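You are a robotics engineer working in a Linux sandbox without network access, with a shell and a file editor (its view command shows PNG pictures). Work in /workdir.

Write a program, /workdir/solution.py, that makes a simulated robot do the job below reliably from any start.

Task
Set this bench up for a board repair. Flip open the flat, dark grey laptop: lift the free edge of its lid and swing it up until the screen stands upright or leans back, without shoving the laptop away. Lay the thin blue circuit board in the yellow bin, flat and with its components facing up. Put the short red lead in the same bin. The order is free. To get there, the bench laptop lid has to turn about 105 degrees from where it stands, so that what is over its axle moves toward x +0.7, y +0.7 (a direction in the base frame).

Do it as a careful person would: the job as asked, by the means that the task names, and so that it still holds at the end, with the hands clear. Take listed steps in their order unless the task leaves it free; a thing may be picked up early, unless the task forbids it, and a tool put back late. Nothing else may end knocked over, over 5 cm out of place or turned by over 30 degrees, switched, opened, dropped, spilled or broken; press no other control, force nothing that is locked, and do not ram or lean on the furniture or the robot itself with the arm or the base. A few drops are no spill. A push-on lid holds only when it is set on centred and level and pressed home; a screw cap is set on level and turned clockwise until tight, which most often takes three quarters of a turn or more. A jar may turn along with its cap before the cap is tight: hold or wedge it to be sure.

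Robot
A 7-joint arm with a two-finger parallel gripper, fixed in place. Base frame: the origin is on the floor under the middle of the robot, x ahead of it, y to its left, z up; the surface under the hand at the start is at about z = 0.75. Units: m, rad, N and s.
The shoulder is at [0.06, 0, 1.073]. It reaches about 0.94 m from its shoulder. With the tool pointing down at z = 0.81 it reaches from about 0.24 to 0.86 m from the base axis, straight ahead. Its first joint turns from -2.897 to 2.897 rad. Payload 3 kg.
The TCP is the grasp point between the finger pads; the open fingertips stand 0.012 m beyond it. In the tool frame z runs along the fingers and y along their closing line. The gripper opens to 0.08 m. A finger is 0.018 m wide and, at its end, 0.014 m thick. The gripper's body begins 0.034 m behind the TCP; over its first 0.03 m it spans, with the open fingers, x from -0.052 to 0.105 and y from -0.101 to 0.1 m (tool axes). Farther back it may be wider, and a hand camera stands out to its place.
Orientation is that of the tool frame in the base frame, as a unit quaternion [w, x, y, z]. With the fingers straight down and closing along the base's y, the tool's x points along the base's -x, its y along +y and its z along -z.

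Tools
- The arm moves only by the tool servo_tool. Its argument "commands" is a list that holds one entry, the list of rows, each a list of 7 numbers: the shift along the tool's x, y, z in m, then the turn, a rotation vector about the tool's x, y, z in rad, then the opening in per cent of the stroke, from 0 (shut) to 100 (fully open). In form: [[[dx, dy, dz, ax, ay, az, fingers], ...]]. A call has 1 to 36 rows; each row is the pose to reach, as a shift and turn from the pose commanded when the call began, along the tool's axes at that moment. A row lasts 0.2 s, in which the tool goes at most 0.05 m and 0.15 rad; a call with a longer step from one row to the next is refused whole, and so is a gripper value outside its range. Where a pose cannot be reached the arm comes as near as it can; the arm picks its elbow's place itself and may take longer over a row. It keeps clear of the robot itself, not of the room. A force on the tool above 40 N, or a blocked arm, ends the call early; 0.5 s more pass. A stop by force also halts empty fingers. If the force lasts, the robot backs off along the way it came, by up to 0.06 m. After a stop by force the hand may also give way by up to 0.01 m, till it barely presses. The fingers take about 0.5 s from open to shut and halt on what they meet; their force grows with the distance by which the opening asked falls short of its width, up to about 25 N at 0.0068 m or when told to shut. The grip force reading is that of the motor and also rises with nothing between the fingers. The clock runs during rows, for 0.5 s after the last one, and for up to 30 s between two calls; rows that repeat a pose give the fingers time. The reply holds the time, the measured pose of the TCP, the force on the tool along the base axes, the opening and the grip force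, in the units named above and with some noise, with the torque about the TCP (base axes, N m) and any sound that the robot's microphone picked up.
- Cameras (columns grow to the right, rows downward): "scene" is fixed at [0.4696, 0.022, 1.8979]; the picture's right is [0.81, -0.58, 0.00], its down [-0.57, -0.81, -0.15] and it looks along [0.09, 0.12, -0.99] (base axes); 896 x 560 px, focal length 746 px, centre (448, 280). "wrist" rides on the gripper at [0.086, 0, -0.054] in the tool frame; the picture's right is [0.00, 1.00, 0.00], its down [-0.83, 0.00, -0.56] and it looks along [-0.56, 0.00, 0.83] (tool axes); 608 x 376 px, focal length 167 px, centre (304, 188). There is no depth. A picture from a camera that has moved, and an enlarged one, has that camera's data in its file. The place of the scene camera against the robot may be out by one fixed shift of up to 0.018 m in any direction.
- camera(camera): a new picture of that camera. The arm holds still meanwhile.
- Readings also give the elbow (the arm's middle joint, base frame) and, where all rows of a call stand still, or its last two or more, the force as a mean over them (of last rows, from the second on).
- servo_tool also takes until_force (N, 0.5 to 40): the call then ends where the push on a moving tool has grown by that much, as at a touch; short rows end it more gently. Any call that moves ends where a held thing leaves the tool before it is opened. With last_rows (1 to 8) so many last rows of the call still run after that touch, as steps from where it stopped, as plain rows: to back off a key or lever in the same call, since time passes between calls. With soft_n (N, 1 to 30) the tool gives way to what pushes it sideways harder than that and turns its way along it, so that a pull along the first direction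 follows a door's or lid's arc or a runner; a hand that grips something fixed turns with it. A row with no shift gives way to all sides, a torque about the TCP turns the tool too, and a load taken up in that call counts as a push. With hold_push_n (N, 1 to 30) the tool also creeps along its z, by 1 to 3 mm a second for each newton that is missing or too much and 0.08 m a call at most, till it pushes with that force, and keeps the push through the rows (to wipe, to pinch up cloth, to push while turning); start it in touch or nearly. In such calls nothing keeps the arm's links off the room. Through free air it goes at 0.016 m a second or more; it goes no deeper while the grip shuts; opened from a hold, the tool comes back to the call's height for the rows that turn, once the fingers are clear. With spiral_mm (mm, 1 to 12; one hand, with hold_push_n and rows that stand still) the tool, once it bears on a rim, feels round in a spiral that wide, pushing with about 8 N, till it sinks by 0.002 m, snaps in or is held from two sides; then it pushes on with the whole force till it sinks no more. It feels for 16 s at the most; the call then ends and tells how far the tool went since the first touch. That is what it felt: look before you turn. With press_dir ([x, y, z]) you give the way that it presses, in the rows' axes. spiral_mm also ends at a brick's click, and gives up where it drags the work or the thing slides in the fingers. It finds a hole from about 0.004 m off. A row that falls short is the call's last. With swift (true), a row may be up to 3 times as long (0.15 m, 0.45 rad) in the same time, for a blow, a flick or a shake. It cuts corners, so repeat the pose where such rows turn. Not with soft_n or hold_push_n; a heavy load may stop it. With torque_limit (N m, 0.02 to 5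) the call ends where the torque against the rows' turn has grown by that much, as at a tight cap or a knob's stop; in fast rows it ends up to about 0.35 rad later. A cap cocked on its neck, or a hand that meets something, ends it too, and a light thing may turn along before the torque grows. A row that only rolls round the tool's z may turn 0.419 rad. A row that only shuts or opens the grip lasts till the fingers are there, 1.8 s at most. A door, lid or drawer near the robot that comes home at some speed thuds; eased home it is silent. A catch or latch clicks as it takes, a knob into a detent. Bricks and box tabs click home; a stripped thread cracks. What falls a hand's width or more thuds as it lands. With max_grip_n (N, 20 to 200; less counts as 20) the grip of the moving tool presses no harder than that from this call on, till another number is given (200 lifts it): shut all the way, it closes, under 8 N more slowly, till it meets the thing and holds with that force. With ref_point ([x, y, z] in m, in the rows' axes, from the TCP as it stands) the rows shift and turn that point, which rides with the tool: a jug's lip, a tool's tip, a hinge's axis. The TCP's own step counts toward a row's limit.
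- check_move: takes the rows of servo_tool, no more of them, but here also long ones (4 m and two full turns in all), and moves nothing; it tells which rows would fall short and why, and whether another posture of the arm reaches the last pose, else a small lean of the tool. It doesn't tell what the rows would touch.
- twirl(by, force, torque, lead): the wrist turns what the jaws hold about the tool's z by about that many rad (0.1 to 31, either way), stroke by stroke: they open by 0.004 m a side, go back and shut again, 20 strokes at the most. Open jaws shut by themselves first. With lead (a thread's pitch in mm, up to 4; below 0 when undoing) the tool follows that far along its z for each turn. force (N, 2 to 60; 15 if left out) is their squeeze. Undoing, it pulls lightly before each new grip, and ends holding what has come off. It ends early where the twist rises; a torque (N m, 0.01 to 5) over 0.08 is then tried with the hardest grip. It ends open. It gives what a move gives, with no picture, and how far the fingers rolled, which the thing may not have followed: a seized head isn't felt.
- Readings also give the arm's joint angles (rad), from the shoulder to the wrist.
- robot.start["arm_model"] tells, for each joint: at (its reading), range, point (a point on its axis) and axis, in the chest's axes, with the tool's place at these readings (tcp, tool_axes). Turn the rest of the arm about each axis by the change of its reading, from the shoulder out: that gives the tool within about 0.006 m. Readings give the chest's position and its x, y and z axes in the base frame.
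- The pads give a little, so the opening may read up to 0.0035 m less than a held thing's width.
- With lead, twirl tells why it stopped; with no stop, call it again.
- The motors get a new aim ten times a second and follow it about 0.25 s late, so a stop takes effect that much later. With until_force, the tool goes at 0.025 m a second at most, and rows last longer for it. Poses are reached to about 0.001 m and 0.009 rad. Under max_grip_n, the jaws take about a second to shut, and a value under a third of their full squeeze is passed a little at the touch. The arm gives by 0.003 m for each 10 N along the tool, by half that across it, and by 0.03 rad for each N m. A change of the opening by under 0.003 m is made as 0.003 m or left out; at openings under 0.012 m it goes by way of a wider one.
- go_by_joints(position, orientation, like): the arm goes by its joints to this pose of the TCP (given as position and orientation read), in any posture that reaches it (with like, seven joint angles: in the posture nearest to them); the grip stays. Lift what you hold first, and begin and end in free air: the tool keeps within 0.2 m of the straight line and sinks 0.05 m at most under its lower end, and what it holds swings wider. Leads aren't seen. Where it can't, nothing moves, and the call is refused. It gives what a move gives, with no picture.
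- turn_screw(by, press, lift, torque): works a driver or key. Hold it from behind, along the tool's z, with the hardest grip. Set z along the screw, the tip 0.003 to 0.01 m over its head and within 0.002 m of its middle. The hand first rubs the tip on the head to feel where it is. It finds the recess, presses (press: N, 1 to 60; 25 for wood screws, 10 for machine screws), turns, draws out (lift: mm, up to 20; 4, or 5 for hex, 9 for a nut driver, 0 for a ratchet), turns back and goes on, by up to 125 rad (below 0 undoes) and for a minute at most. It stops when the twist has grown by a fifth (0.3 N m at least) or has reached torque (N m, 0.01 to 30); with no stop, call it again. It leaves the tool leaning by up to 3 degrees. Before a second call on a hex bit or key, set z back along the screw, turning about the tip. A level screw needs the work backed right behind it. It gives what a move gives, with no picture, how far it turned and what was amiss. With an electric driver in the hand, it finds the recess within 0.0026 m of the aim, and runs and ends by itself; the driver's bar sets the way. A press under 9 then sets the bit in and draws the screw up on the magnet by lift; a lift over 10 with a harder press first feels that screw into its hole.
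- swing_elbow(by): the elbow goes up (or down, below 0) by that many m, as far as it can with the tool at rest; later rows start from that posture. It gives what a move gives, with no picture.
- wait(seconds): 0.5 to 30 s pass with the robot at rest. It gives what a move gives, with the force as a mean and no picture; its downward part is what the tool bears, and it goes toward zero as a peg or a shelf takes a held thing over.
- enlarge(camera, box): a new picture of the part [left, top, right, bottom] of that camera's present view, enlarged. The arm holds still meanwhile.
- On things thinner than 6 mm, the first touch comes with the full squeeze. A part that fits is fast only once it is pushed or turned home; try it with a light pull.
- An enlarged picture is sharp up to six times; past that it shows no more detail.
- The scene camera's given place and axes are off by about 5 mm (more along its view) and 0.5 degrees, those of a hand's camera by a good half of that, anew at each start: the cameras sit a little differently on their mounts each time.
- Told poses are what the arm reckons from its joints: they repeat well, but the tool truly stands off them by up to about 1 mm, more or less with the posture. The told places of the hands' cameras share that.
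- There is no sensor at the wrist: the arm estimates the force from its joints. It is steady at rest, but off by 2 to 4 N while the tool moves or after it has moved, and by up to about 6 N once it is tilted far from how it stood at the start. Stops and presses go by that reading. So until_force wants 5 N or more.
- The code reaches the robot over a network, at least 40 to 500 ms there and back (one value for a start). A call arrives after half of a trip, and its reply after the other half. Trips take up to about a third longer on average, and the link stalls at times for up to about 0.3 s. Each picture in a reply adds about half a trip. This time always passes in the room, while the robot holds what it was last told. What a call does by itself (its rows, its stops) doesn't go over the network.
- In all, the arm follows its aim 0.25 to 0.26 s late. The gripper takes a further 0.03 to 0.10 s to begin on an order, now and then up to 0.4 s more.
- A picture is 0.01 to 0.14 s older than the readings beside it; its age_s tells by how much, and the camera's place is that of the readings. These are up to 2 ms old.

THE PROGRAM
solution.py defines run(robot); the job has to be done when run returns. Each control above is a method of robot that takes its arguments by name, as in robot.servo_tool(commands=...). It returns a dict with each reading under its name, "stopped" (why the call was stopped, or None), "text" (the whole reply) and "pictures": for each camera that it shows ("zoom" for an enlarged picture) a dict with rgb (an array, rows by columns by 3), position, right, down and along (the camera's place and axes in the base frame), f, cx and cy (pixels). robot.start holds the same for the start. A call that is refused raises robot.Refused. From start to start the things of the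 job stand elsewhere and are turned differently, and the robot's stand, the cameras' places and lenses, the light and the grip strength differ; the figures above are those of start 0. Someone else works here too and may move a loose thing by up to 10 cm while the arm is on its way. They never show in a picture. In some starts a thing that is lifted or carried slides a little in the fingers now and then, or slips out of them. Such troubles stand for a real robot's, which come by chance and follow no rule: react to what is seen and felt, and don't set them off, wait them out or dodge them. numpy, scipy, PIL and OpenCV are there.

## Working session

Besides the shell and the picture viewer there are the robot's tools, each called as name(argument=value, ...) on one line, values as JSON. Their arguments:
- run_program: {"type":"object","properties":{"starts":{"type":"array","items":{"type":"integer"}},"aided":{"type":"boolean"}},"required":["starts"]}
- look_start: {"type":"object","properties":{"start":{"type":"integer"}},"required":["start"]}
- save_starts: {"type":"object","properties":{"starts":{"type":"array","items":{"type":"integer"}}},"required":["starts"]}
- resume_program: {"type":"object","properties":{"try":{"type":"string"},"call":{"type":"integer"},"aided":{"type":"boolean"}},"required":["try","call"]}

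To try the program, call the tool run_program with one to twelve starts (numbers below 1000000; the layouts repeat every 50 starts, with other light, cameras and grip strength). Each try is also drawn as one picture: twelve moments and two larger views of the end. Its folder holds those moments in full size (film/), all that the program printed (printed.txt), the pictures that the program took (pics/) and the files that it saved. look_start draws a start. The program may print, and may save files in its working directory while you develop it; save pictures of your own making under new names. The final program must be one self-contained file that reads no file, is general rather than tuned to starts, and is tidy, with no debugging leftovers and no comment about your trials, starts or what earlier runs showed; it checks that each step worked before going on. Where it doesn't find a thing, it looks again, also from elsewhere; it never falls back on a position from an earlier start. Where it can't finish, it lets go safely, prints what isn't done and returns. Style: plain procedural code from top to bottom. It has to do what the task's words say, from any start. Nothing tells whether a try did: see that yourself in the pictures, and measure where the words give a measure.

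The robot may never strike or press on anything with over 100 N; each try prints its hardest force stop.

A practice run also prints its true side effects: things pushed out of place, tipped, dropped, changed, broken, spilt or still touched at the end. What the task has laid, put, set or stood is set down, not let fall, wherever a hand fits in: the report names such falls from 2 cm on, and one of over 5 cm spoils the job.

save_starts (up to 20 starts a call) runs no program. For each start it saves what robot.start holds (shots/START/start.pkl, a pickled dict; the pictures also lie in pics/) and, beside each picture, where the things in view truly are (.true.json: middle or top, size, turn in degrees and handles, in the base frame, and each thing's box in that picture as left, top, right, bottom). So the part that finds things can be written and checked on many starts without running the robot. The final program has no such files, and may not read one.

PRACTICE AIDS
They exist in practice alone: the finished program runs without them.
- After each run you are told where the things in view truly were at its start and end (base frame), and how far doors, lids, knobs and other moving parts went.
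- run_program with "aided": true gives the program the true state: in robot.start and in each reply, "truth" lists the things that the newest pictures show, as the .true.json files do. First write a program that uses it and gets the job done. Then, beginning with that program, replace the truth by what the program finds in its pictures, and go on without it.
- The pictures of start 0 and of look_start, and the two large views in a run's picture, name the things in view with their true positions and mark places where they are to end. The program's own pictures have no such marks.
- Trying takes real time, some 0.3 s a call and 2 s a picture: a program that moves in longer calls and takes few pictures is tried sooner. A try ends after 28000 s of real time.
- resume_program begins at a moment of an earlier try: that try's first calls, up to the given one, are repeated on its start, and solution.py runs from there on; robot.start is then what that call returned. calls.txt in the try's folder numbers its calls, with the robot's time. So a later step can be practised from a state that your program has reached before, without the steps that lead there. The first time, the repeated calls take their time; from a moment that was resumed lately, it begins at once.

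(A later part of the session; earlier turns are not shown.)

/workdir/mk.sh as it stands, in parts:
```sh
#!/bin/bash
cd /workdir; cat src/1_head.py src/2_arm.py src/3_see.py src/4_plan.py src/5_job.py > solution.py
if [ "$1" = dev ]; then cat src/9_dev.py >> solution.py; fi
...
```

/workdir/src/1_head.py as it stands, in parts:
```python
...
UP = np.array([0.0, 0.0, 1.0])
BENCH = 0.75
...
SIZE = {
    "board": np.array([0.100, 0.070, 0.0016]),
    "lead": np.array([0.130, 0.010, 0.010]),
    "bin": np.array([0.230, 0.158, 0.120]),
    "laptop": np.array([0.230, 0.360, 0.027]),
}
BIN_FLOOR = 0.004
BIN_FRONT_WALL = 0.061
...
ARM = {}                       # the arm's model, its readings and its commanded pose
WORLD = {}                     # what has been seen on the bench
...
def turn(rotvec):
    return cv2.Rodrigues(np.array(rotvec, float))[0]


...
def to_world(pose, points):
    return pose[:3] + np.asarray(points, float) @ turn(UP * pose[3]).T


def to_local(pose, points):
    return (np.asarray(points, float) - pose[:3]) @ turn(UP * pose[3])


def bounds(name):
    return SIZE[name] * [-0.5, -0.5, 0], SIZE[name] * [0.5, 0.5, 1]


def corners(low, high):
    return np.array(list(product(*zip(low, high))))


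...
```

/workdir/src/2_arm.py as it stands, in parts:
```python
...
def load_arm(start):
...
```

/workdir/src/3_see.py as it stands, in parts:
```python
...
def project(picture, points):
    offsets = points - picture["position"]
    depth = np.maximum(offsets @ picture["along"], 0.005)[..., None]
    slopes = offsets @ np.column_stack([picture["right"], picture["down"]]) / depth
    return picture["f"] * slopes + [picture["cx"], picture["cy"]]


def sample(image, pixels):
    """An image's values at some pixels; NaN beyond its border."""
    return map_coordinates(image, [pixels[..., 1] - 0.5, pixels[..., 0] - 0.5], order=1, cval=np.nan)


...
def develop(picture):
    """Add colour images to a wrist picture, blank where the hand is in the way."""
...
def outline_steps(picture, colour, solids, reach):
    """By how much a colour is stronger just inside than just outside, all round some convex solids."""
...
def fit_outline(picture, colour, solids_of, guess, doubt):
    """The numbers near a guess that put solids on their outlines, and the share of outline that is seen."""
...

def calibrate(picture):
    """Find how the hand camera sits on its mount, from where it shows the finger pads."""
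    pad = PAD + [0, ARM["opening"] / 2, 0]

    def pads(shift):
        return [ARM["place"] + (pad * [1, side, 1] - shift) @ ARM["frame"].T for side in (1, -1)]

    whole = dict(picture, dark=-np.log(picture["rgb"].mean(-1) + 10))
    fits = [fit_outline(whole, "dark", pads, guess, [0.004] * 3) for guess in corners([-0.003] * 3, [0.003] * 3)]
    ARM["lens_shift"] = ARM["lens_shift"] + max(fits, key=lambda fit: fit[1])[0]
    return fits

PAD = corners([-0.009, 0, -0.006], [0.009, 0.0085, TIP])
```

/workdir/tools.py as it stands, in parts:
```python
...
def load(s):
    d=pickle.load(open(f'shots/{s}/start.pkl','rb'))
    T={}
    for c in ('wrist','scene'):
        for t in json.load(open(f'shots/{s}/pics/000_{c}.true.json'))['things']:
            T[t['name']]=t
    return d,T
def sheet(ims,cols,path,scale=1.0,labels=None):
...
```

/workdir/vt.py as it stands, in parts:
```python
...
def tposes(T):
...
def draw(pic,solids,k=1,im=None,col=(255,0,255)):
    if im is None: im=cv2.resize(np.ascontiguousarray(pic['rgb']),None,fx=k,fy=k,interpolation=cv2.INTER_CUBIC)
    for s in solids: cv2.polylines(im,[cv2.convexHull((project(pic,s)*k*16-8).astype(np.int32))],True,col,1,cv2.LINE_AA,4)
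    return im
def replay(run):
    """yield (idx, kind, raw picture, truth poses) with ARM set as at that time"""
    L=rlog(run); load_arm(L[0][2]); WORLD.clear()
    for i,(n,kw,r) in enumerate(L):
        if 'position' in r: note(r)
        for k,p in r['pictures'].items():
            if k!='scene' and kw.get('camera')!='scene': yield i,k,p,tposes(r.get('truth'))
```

View /workdir/pics/a.png

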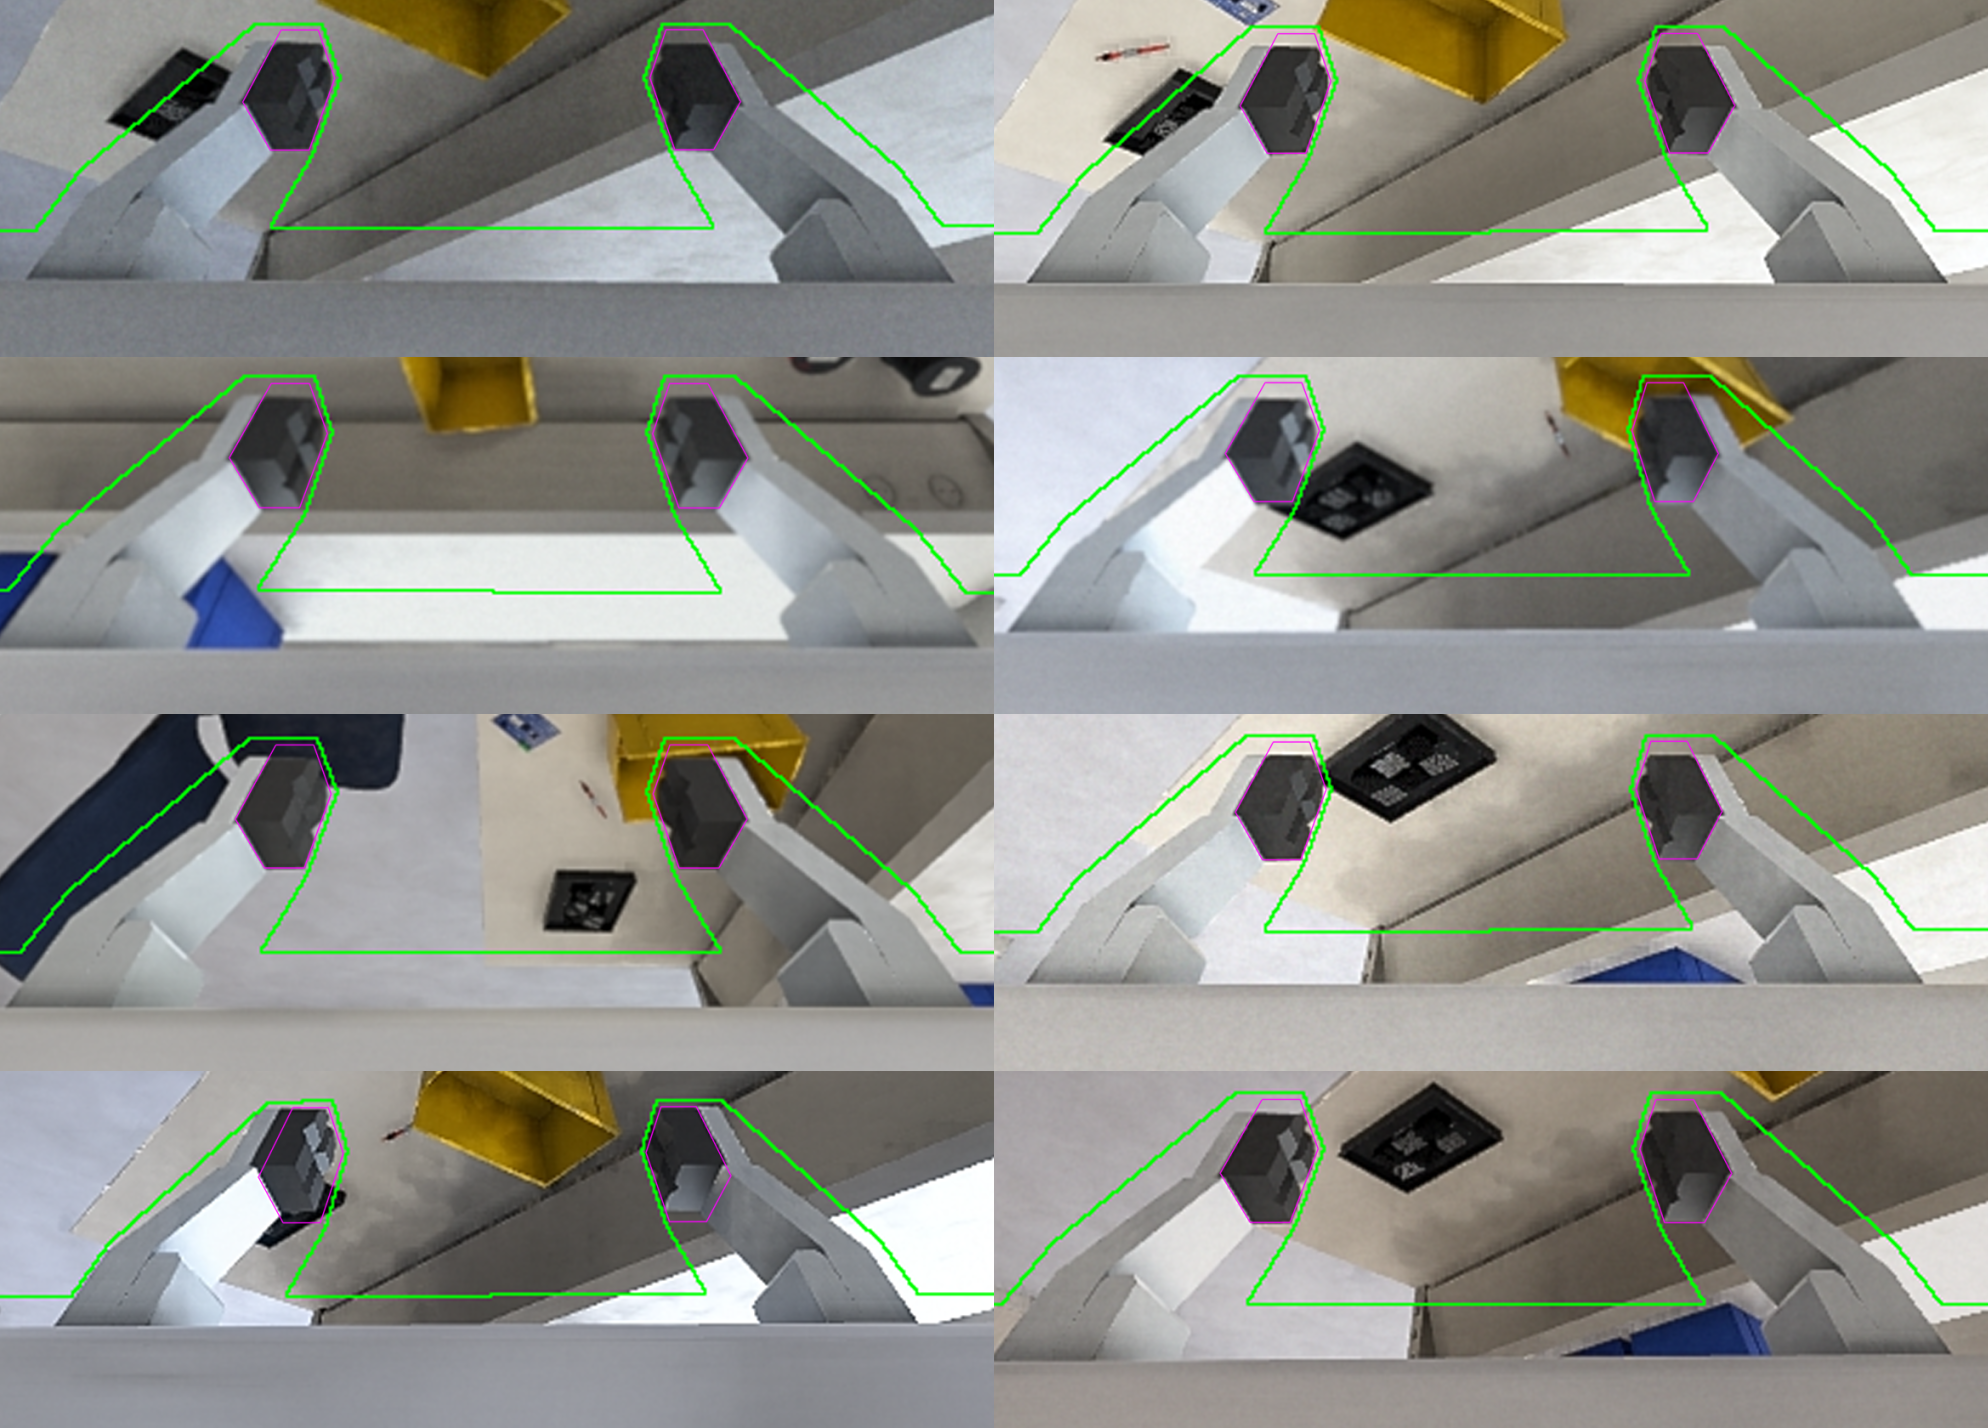

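```bash
cd /workdir && cat > t2.py <<'EOF'
from vt import *
from scipy.optimize import minimize
BINS=np.vstack([corners([-.115,-.075,0],[.115,.075,.12]),corners([-.115,-.079,.113],[.115,.079,.118])])
def solid(n): return BINS if n=='bin' else corners(*bounds(n))
COL=dict(bin='yellow',board='blue',laptop='dark')
for run in ('008_start6','008_start2','008_start7'):
    obs=[]; fing=[]
    for i,k,p,W in replay(run):
        q=develop(p); q['R']=ARM['frame']; q['P']=ARM['place']; q['op']=ARM['opening']
        if ARM['opening']>0.079 and k=='wrist': fing.append(dict(q,dark=-np.log(q['rgb'].mean(-1)+10)))
        for n in COL:
            if n in W and not(n=='laptop' and W['lid']>0.01) and not (n=='board' and W[n][2]>0.7505) and not (n=='bin' and ARM['place'][2]<0.9):
                if n=='bin': W[n][3]=np.radians(round(np.degrees(W[n][3])))
                st=outline_steps(q,COL[n],[to_world(W[n],solid(n))],8)
                if np.mean(st>0.1)>0.5: obs.append((q,n,W[n]))
    keys=sorted({(n,tuple(w)) for q,n,w in obs})
    def cam(q,x):
        Q=q['R']@turn(x[3:6])@q['R'].T
        return dict(q,position=q['position']+q['R']@x[:3],right=Q@q['right'],down=Q@q['down'],along=Q@q['along'])
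    def cost(x,reach):
        c=0
        for q,n,w in obs:
            j=keys.index((n,tuple(w))); d=x[6+3*j:9+3*j]
            c-=np.nansum(np.tanh(outline_steps(cam(q,x),COL[n],[to_world(w+[d[0],d[1],0,d[2]*10],solid(n))],reach*(q['f']/166)**.5)))
        return c+0.3*((x[6:]/0.0004)**2).sum()
    x=np.zeros(6+3*len(keys))
    for reach in (8,4,2): x=minimize(lambda y:cost(y/1000,reach),x*1000,method='BFGS',options=dict(eps=0.02,maxiter=25)).x/1000
    print(run,len(obs),'shift',x[:3]*1000,'rot deg',np.degrees(x[3:6]),x[6:]*1000)
    def pc(g,reach):
        c=0
        for q in fing:
            pad=corners(g[:3],g[3:])+[0,q['op']/2,0]
            c-=np.nansum(np.tanh(outline_steps(cam(q,x),'dark',[q['P']+(pad*[1,s,1])@q['R'].T for s in (1,-1)],reach)))
        return c
    g=np.array([-9,0,-6,9,8.5,10.])
    for reach in (5,3,2): g=minimize(lambda y:pc(y/1000,reach),g,method='Powell').x
    print('pad',g)
EOF
time python3 t2.py
```

```text
008_start6 32 shift [ 4.4433 -0.3274 -4.5058] rot deg [-0.2214 -0.0299  0.0276] [ 0.8536  0.7476  0.2124  0.2987 -0.5723  0.3068 -0.001  -0.6127 -0.4492 -0.7477  0.6569 -0.0878]
pad [-3.2568 -1.4519 -5.1584 10.0402  9.2668  8.5839]
008_start2 35 shift [-1.4209 -0.3463  1.8756] rot deg [-0.1559 -0.2107 -0.0811] [ 0.4774 -0.139   0.0987 -0.4678 -0.1957 -0.6277  0.0445 -0.0649  0.0003  0.2751  0.5467 -0.2873]
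pad [-3.2946 -1.4661 -4.6957  9.6449  9.0656  8.8676]
008_start7 22 shift [-0.8133  0.6281  0.7981] rot deg [-0.4224  0.1412  0.0213] [ 0.2842  0.7498 -0.0345 -0.1205 -0.0262 -0.2328  0.1821 -0.0549  0.0539]
pad [-4.0807 -1.425  -4.596   8.9831  9.2793  9.2895]
real	0m52.920s
user	0m52.849s
sys	0m0.248s
```

```bash
cd /workdir && cat > t3.py <<'EOF'
from vt import *
x=np.r_[np.array([4.4433,-0.3274,-4.5058])/1000,np.radians([-0.2214,-0.0299,0.0276])]
Q={}
for i,k,p,W in replay('008_start6'):
    R=ARM['frame']; T=turn(x[3:])
    Q[i]=(dict(p,position=R.T@(p['position']-ARM['place'])+x[:3],right=T@R.T@p['right'],down=T@R.T@p['down'],along=T@R.T@p['along']),ARM['opening'])
pts={3:[[(168,347),(121,441),(166,516)],[(851,345),(896,439),(853,513)]],73:[[(317,1001-602),(296,1099-602),(322,1174-602)],[(657,1000-602),(677,1097-602),(649,1172-602)]]}
from scipy.optimize import least_squares
print(Q[3][1],Q[73][1],Q[3][0]['position'])
for c in range(3):
    r=least_squares(lambda P:np.concatenate([project(Q[i][0],(P+[0,Q[i][1]/2,0])*[1,s,1])-np.array(pts[i][j][c])/1.6 for i in pts for j,s in enumerate((-1,1))]),[0,0.008,0])
    print(r.x*1000,r.fun)
EOF
python3 t3.py
```

```text
0.0799 0.0284 [ 0.0892  0.0007 -0.058 ]
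[8.9757 9.9272 9.508 ] [ 0.954   2.1372  1.0345  0.3381  1.1158 -1.1801  1.0331 -1.2489]
[ 9.3466  9.3627 -5.9462] [ 1.4061  2.8203  1.5037  0.3999  1.1236 -1.7797  1.025  -1.3829]
[-6.7926  7.9582 -6.7348] [ 1.4278  1.8447  1.6056  0.3201  2.2316 -1.3041  2.0626 -0.8369]
```

```bash
cd /workdir && cat > t3.py <<'EOF'
from vt import *
X={'008_start6':[4.4433,-0.3274,-4.5058,-0.2214,-0.0299,0.0276],'008_start2':[-1.4209,-0.3463,1.8756,-0.1559,-0.2107,-0.0811],'008_start7':[-0.8133,0.6281,0.7981,-0.4224,0.1412,0.0213]}
F=[]
for run,x in X.items():
  x=np.r_[np.array(x[:3])/1000,np.radians(x[3:])]
  for i,k,p,W in replay(run):
    R=ARM['frame']; T=turn(x[3:])
    if ARM['opening']>0.079 and k=='wrist' and ARM['place'][2]>0.81:
        F.append(dict(p,position=R.T@(p['position']-ARM['place'])+x[:3],right=T@R.T@p['right'],down=T@R.T@p['down'],along=T@R.T@p['along'],dark=-np.log(p['rgb'].mean(-1)+10),run=run,op=ARM['opening']))
print(len(F),np.std([q['op'] for q in F]),np.mean([q['op'] for q in F]))
def pad(g): g=g/1000; return np.vstack([corners([-g[0],g[1],g[2]],[g[0],g[3],g[4]]),corners([-g[5],g[6],g[7]],[g[5],g[6],g[8]])])+[0,0.04,0]
def pc(g,reach): return -sum(np.nansum(np.tanh(outline_steps(q,'dark',[pad(g)*[1,s,1] for s in (1,-1)],reach))) for q in F)
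g=np.array([8,0,-6,9,9.5,5,-1,-2,6])
for reach in (2,1.5): r=minimize(pc,g,(reach,),method='BFGS',options=dict(eps=0.03)); g=r.x; print(g,r.fun/len(F))
ims=[draw(q,[pad(g)*[1,s,1] for s in (1,-1)],8)[1760:2400,1520:3360] for q in F[1::9]]
sheet(ims,1,'pics/a.png',0.7)
for q in F:
    print(q['run'],[np.round(v*m,2) for v,m in zip(fit_outline(q,'dark',lambda s:[pad(g)*[1,k,1]-s for k in (1,-1)],np.zeros(3),[0.003]*3),(1000,1))])
EOF
python3 t3.py
```

```text
45 7.88810637746638e-05 0.07993333333333333
[ 7.3929 -0.1906 -3.5977 10.4605 10.7507  5.     -1.     -2.      6.    ] -94.19830919676201
[ 7.41   -0.1992 -3.597  10.456  10.7421  5.     -1.     -2.      6.    ] -80.74005183888639
008_start6 [array([-0.82,  0.63,  0.21]), np.float64(0.81)]
008_start6 [array([-0.63,  0.6 , -0.03]), np.float64(0.79)]
008_start6 [array([-0.46,  0.4 ,  0.43]), np.float64(0.88)]
008_start6 [array([-0.41, -0.28,  0.91]), np.float64(0.89)]
008_start6 [array([0.06, 0.47, 0.35]), np.float64(0.5)]
008_start6 [array([-0.04,  0.44,  0.33]), np.float64(0.89)]
008_start6 [array([-0.28,  0.12, -0.  ]), np.float64(0.89)]
008_start6 [array([-0.46,  0.51, -0.44]), np.float64(0.89)]
008_start6 [array([-0.85,  0.21,  0.1 ]), np.float64(0.78)]
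008_start6 [array([-0.55,  0.22,  0.37]), np.float64(0.71)]
008_start6 [array([-0.73,  0.62,  0.39]), np.float64(0.76)]
008_start6 [array([-1.08,  0.36,  1.44]), np.float64(0.81)]
008_start2 [array([-0.07,  0.42, -0.11]), np.float64(0.88)]
008_start2 [array([-0.14,  0.61, -0.22]), np.float64(0.85)]
008_start2 [array([-0.25,  0.57,  0.81]), np.float64(0.78)]
008_start2 [array([-0.16,  0.4 ,  0.08]), np.float64(0.9)]
008_start2 [array([-0.3 ,  0.56, -0.02]), np.float64(0.9)]
008_start2 [array([-0.1 ,  0.34, -0.16]), np.float64(0.9)]
008_start2 [array([-0.06,  0.57, -0.08]), np.float64(0.9)]
008_start2 [array([0.07, 0.29, 0.07]), np.float64(0.57)]
008_start2 [array([-0.1 ,  0.54, -0.9 ]), np.float64(0.88)]
008_start2 [array([ 0.02,  0.27, -0.1 ]), np.float64(0.82)]
008_start2 [array([-0.44,  0.58,  0.05]), np.float64(0.89)]
008_start2 [array([0.33, 0.8 , 0.12]), np.float64(0.73)]
008_start2 [array([-0.16,  0.56, -0.17]), np.float64(0.73)]
008_start2 [array([-0.32,  0.42, -0.11]), np.float64(0.83)]
008_start2 [array([-0.05,  0.61, -0.41]), np.float64(0.83)]
008_start2 [array([-2.71,  2.64,  2.94]), np.float64(0.66)]
008_start2 [array([0.12, 0.36, 0.16]), np.float64(0.68)]
008_start2 [array([ 0.07,  0.46, -0.17]), np.float64(0.61)]
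008_start2 [array([-0.06,  0.25,  0.01]), np.float64(0.58)]
008_start2 [array([ 0.27,  0.33, -0.14]), np.float64(0.75)]
008_start2 [array([ 0.09,  0.56, -0.18]), np.float64(0.85)]
008_start7 [array([ 0.23,  0.43, -0.22]), np.float64(0.88)]
008_start7 [array([ 0.33,  0.63, -0.3 ]), np.float64(0.83)]
008_start7 [array([ 0.49,  0.55, -0.2 ]), np.float64(0.85)]
008_start7 [array([ 0.21,  0.51, -0.04]), np.float64(0.88)]
008_start7 [array([ 0.35,  0.8 , -0.32]), np.float64(0.67)]
008_start7 [array([ 0.33,  0.52, -0.41]), np.float64(0.89)]
008_start7 [array([ 0.48,  0.56, -0.54]), np.float64(0.89)]
008_start7 [array([ 0.56,  0.2 , -0.06]), np.float64(0.89)]
008_start7 [array([ 0.4 ,  0.65, -0.32]), np.float64(0.72)]
008_start7 [array([ 0.41,  0.44, -0.11]), np.float64(0.72)]
008_start7 [array([ 0.25,  0.76, -0.26]), np.float64(0.8)]
008_start7 [array([ 0.44, -0.03, -0.28]), np.float64(0.85)]
```

View /workdir/pics/a.png

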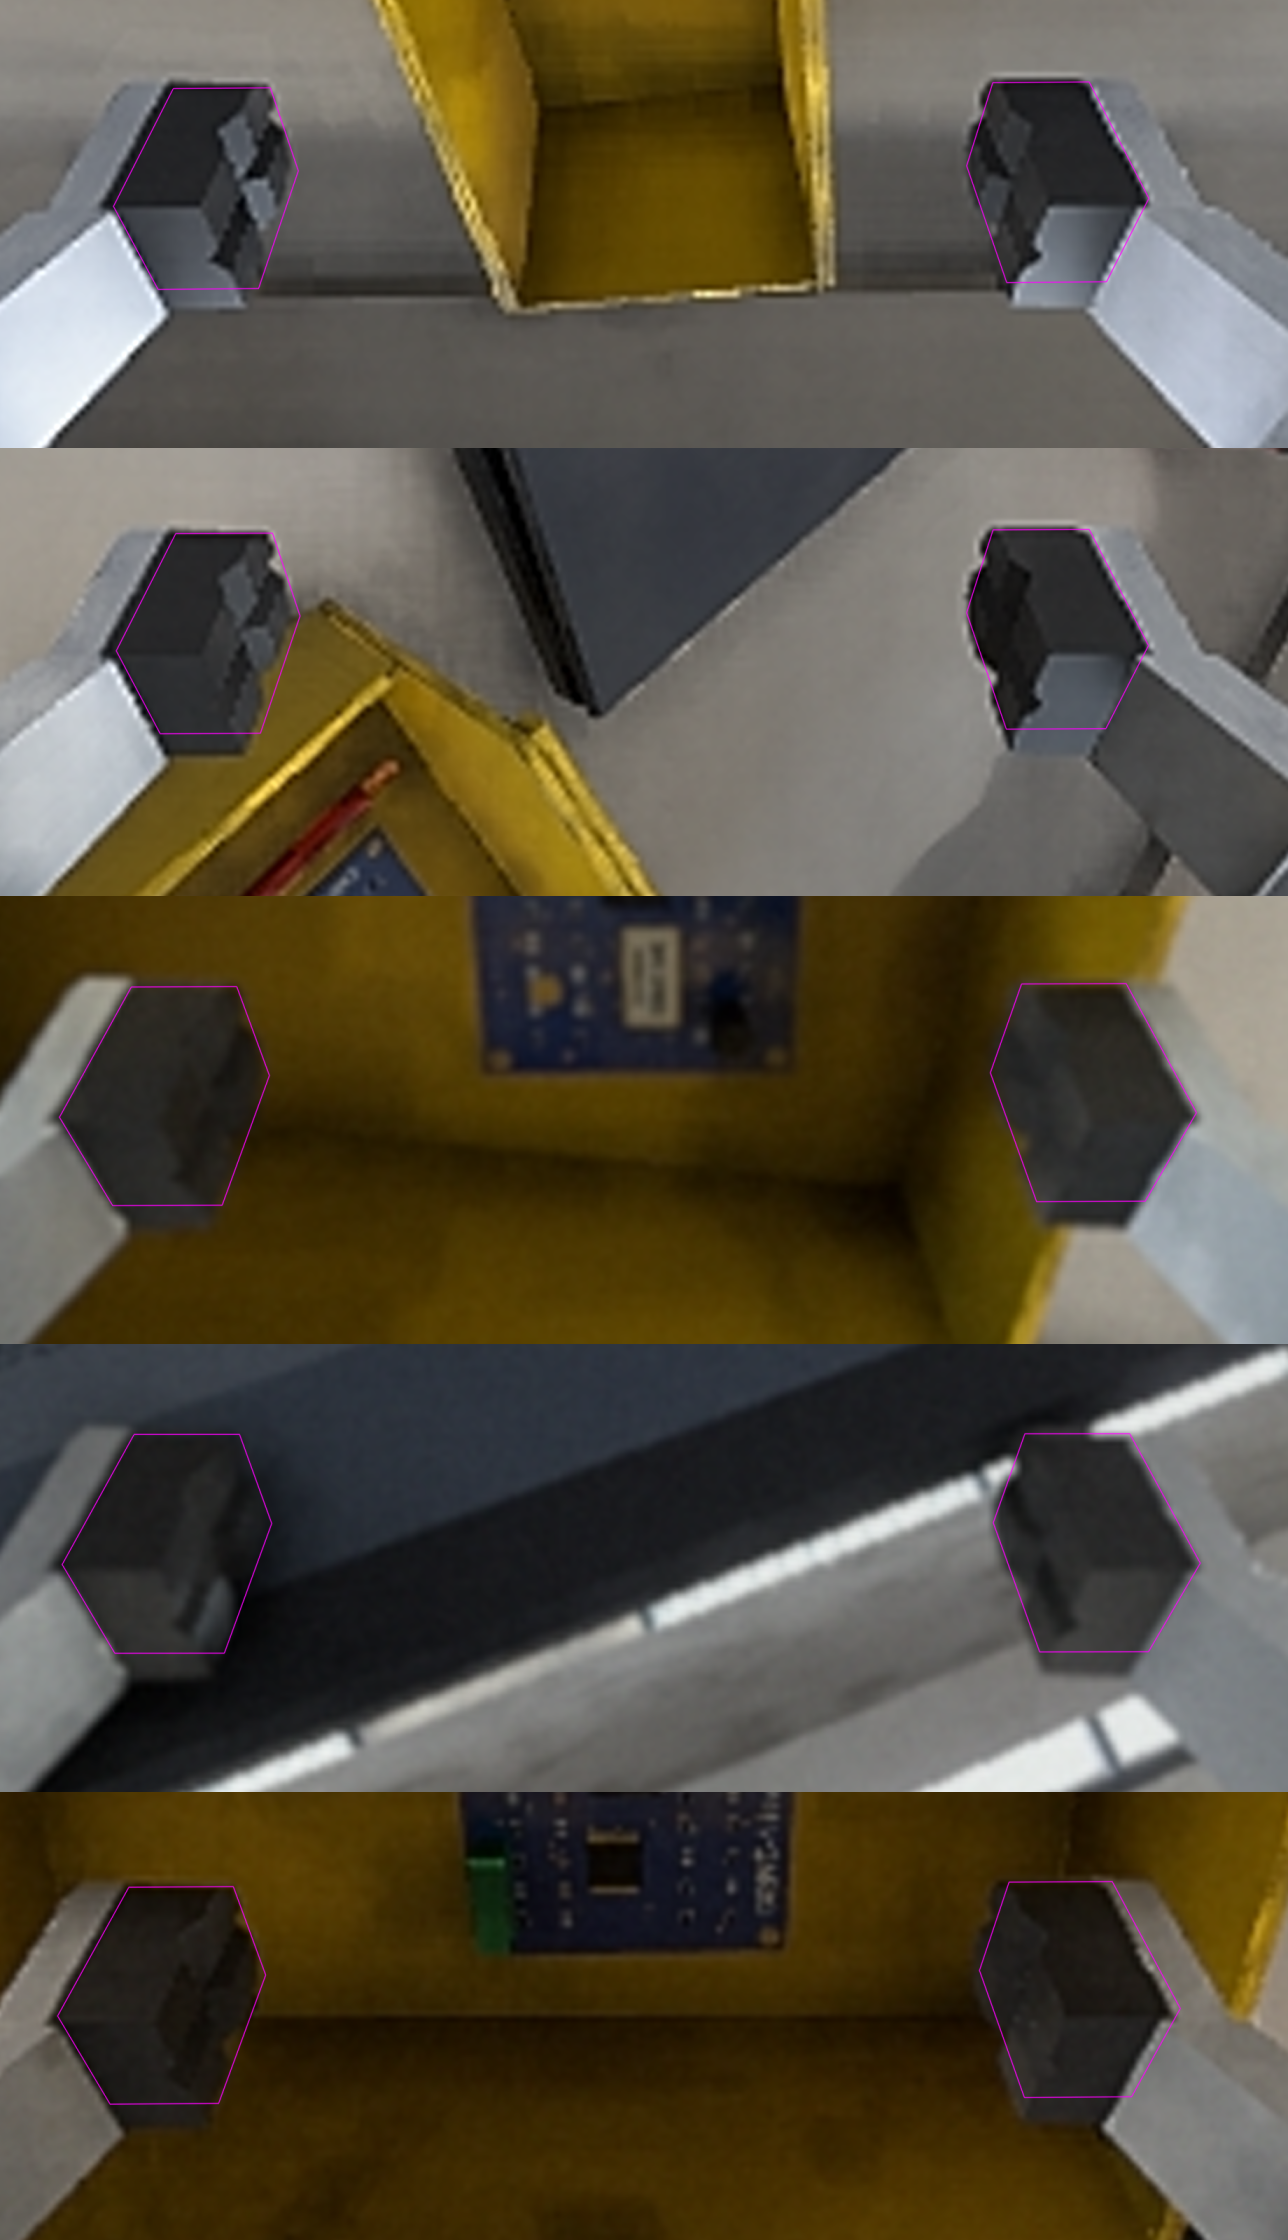

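```bash
cd /workdir && python3 - <<'EOF'
import re
s=open('src/3_see.py').read()
s=s[:s.index('def calibrate')]
s+='''def calibrate(picture):
    """Find how the hand camera sits on its mount, from where it shows the finger pads."""
    pad = corners([-0.0095, 0.0002, -0.0042], [0.008, 0.0102, 0.0102]) + [0, ARM["opening"] / 2, 0]

    def pads(shift):
        return [ARM["place"] + (pad * [1, side, 1] - shift) @ ARM["frame"].T for side in (1, -1)]

    picture = dict(picture, dark=-np.log(picture["rgb"].mean(-1) + 10))
    fits = [fit_outline(picture, "dark", pads, guess, [0.004] * 3) for guess in corners([-0.003] * 3, [0.003] * 3)]
    ARM["lens_shift"] = max(fits, key=lambda fit: fit[1])[0]


# ---------------------------------------------------------------- finding things

def shape(name):
    """The convex parts of a thing that show its colour."""
    if name == "lead":
        ring = np.array([[0, 0.003 * np.cos(a), 0.005 + 0.003 * np.sin(a)] for a in np.arange(8) * np.pi / 4])
        return [np.vstack([ring + [end * 0.0135, 0, 0], ring + [end * 0.0545, 0, 0]]) for end in (-1, 1)]
    low, high = bounds(name)
    if name == "bin":
        lip = np.array([0, 0.004, 0])
        return [np.vstack([corners(low + lip, high - lip), corners(low + 0.113 * UP, high - 0.002 * UP)])]
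    return [corners(low, high)]


def solids_at(name, pose):
    return [to_world(pose, part) for part in shape(name)]


def square(reach, cell):
    """A level grid of points round the origin."""
    steps = np.arange(-int(reach / cell), int(reach / cell) + 1) * cell
    return np.stack(np.meshgrid(steps, steps, [0.0]), -1)[:, :, 0]


def search(picture, name, near, reach):
    """Poses near a place at which a thing's colour fills its footprint and little else."""
    cell, border = {"board": (0.004, 0.012), "lead": (0.0025, 0.012)}.get(name, (0.008, 0.025))
    half = np.array([0.055, 0.0055]) if name == "lead" else SIZE[name][:2] / 2
    places, window = near[:3] + square(reach + 0.1, cell), square(np.linalg.norm(half + border), cell)
    view = sample(picture[COLOUR[name]], project(picture, places + SIZE[name][2] / 2 * UP))
    if name == "laptop":
        view = np.clip(view - np.nanpercentile(view, 30), 0, 0.7) / 0.7
    view = np.nan_to_num(view) * (np.linalg.norm(places[..., :2], axis=-1) > 0.27)
    if "edge" in WORLD:
        view *= np.abs(to_local(WORLD["edge"], places)[..., 0] - 0.27) < 0.3
    found = []
    for angle in np.arange(24) * np.pi / 24:
        local = np.abs(window @ turn(UP * angle))[..., :2]
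        inside = (local < half).all(-1) & (local[..., 0] > (0.013 if name == "lead" else -1))
        around = (local < half + border).all(-1) & ~inside
        score = cv2.filter2D(view, -1, inside / inside.sum() - around / around.sum(), borderType=cv2.BORDER_CONSTANT)
        found.append((score.max(), np.r_[places.reshape(-1, 3)[score.argmax()], angle]))
    found.sort(key=lambda entry: -entry[0])
    return [pose for score, pose in found[::4 if name in ("bin", "laptop") else 24] if score > 0.12]


def settle(picture, name, pose, doubt):
    """A rough pose moved onto the thing's outline, and the share of the outline that is seen."""
    def solids_of(change):
        return solids_at(name, pose + np.insert(change, 2, 0))

    change, share = fit_outline(picture, COLOUR[name], solids_of, np.zeros(3), [doubt, doubt, 2 * doubt / SIZE[name].max()])
    return pose + np.insert(change, 2, 0), share


def spot(picture, name, near, reach):
    """A thing's pose from one picture, or None."""
    fits = [settle(picture, name, pose, 0.1 * SIZE[name][0]) for pose in search(picture, name, near, reach)]
    pose, share = max(fits, key=lambda fit: fit[1], default=(None, 0))
    return pose, share
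'''
open('src/3_see.py','w').write(s)
h=open('src/1_head.py').read()
h=h.replace('BIN_FLOOR = 0.004','COLOUR = {"board": "blue", "lead": "red", "bin": "yellow", "laptop": "dark"}\nBIN_FLOOR = 0.004')
open('src/1_head.py','w').write(h)
EOF
cat > t1.py <<'EOF'
from vt import *
ims=[];S=[]
def err(a,b): 
    if a is None: return 'NONE'
    l=to_local(b,a[:3]); return '%6.1f %6.1f %5.1f'%(l[0]*1000,l[1]*1000,(np.degrees(a[3]-b[3])+90)%180-90)
if __name__=='__main__':
  for s in range(20):
    d,T=load(s); load_arm(d); t=time.time(); W=tposes(T); WORLD.clear()
    calibrate(d['pictures']['wrist']); S.append(ARM['lens_shift'])
    p=develop(d['pictures']['wrist']); near=np.r_[ARM['place'][:2],BENCH]; out=''; im=None
    for n in ('bin','laptop','board','lead'):
        pose,sh=spot(p,n,near,0.9 if n=='bin' else 0.6); out+=f' | {n} {err(pose,W[n]) if n in W else "?"} {sh:.2f}'
        if n=='bin': near=pose
        if pose is not None: im=draw(p,solids_at(n,pose),1,im)
    print(s,np.round(ARM['lens_shift']*1000,1),out,round(time.time()-t,1)); ims.append(im)
  print(np.mean(S,0)*1000,np.std(S,0)*1000)
  sheet(ims,4,'pics/a.png',0.8)
EOF
python3 t1.py
```

```text
0 [ 1.9 -0.1 -0.5]  | bin    0.6    0.2  -0.2 1.00 | laptop   -0.3    0.4  -0.1 0.69 | board   -0.4    2.8  -2.8 0.80 | lead  -86.9 -987.8  49.8 0.44 1.6
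1 [ 3.  -0.7 -0.5]  | bin    4.0   -4.6  -0.4 0.97 | laptop    1.7   -2.0   0.1 0.78 | board    3.7   -1.3  -3.1 0.64 | lead   -6.1   -6.8   0.5 0.84 1.6
2 [-1.6  0.4  1. ]  | bin   -0.5    0.1   0.8 1.00 | laptop  167.8 -910.7  86.7 0.55 | board  172.5  777.8  68.2 0.93 | lead -747.8 -151.3 -42.0 0.47 1.5
3 [ 2.   2.3 -1.4]  | bin    4.6   -2.7  -0.1 0.74 | laptop   50.6 -951.9  -3.4 0.40 | board   -3.4   -1.9  -2.2 0.81 | lead -276.9  638.7  46.1 0.36 1.5
4 [ 0.5 -0.3  1.4]  | bin   -0.1   -2.5   0.1 0.73 | laptop   -1.7   -1.5  -0.1 1.00 | board   -3.4    4.2  -4.3 0.64 | lead -559.0  566.2  69.8 0.38 1.5
5 [ 3.1  1.1 -2.2]  | bin   -0.3   -0.6  -0.1 1.00 | laptop  100.0 -944.9  -3.3 0.38 | board    1.6    0.6  -0.7 0.76 | lead  482.5 -512.8  66.0 0.11 1.5
6 [ 3.7  0.5 -4.7]  | bin    0.7   -2.6  -0.0 1.00 | laptop   -1.1   -0.7  -0.1 1.00 | board    0.9    2.3  -1.4 0.88 | lead  803.0   79.8 -80.0 0.39 1.5
7 [-0.4  1.6  0.6]  | bin   -0.6    0.1   0.5 1.00 | laptop   -3.2   -7.6   0.8 0.75 | board    2.4    2.3  -3.0 0.86 | lead -455.5  728.8  86.7 0.55 1.5
8 [ 3.2 -1.6 -6.7]  | bin   -2.7   -2.1   0.0 0.79 | laptop   -2.5    0.3  -0.3 1.00 | board    1.9   -3.4  -5.2 0.84 | lead   -1.7    6.0  -0.3 0.77 1.5
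9 [ 3.1  1.1 -1.6]  | bin   -0.5    3.1  -0.1 0.88 | laptop   -1.2    2.9  -0.2 1.00 | board    3.4   -2.7  -2.1 0.83 | lead -464.3  181.4 -81.5 0.38 1.5
10 [ 1.   0.9 -2.9]  | bin    1.8   -1.8  -0.4 0.75 | laptop   -0.1    0.5  -0.0 1.00 | board  364.0 -657.0  16.2 0.42 | lead -259.9  779.3 -47.1 0.36 1.5
11 [ 1.2  2.5 -2. ]  | bin    1.0   -4.1  -0.2 0.92 | laptop   -1.0   -2.8  -0.0 1.00 | board  795.8 -163.8  52.5 0.61 | lead -444.1  788.7  74.7 0.40 1.5
12 [ 0.7 -2.5  0.3]  | bin   -2.2    1.6   0.4 0.96 | laptop   -5.1   -1.5   0.3 0.69 | board -764.6  149.9 -44.5 0.33 | lead  541.8 -480.8 -69.9 0.42 1.5
13 [-1.8 -0.2 -2. ]  | bin    4.4   -5.3   0.1 1.00 | laptop -513.1 -448.7  82.8 0.41 | board  622.6  276.1 -70.7 0.42 | lead  128.2  706.2  34.3 0.41 1.6
14 [-0.4 -5.7  2.8]  | bin    6.7   -1.5  -0.0 1.00 | laptop    1.2   -0.2   0.4 1.00 | board   -1.0   -3.9  -0.8 0.82 | lead  948.3  273.1 -18.3 0.45 1.6
15 [3.6 0.  0.4]  | bin    2.9    1.3   1.0 0.82 | laptop  111.1 -948.2  -2.0 0.41 | board    1.6    1.6  -4.7 0.80 | lead    4.7    1.6   1.6 0.50 1.5
16 [ 3.3 -0.7 -1.5]  | bin    2.3    0.9   0.1 1.00 | laptop    0.1    2.1   0.1 1.00 | board   -3.9 -827.4 -24.4 0.56 | lead -704.4 -363.4 -20.0 0.40 1.6
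17 [ 3.5  2.3 -6.6]  | bin    2.9    2.5   0.5 0.74 | laptop   49.8 -941.3  -3.2 0.40 | board   -1.5    3.3  -3.9 0.80 | lead -548.5 -396.0   3.4 0.45 1.5
18 [ 0.4 -2.3  0.2]  | bin   -2.6    2.7  -0.1 0.87 | laptop   -4.8   -1.3   0.1 0.93 | board  513.6  366.5  78.4 0.55 | lead  866.6 -496.9 -69.9 0.40 1.6
19 [-0.3 -0.1  0. ]  | bin    2.7    4.2   0.6 1.00 | laptop   -1.2    3.1   0.2 1.00 | board -589.1 -305.0   5.2 0.93 | lead -717.4  481.7 -61.2 0.46 1.5
[ 1.49   -0.0848 -1.2994] [1.7549 1.8814 2.4188]
```

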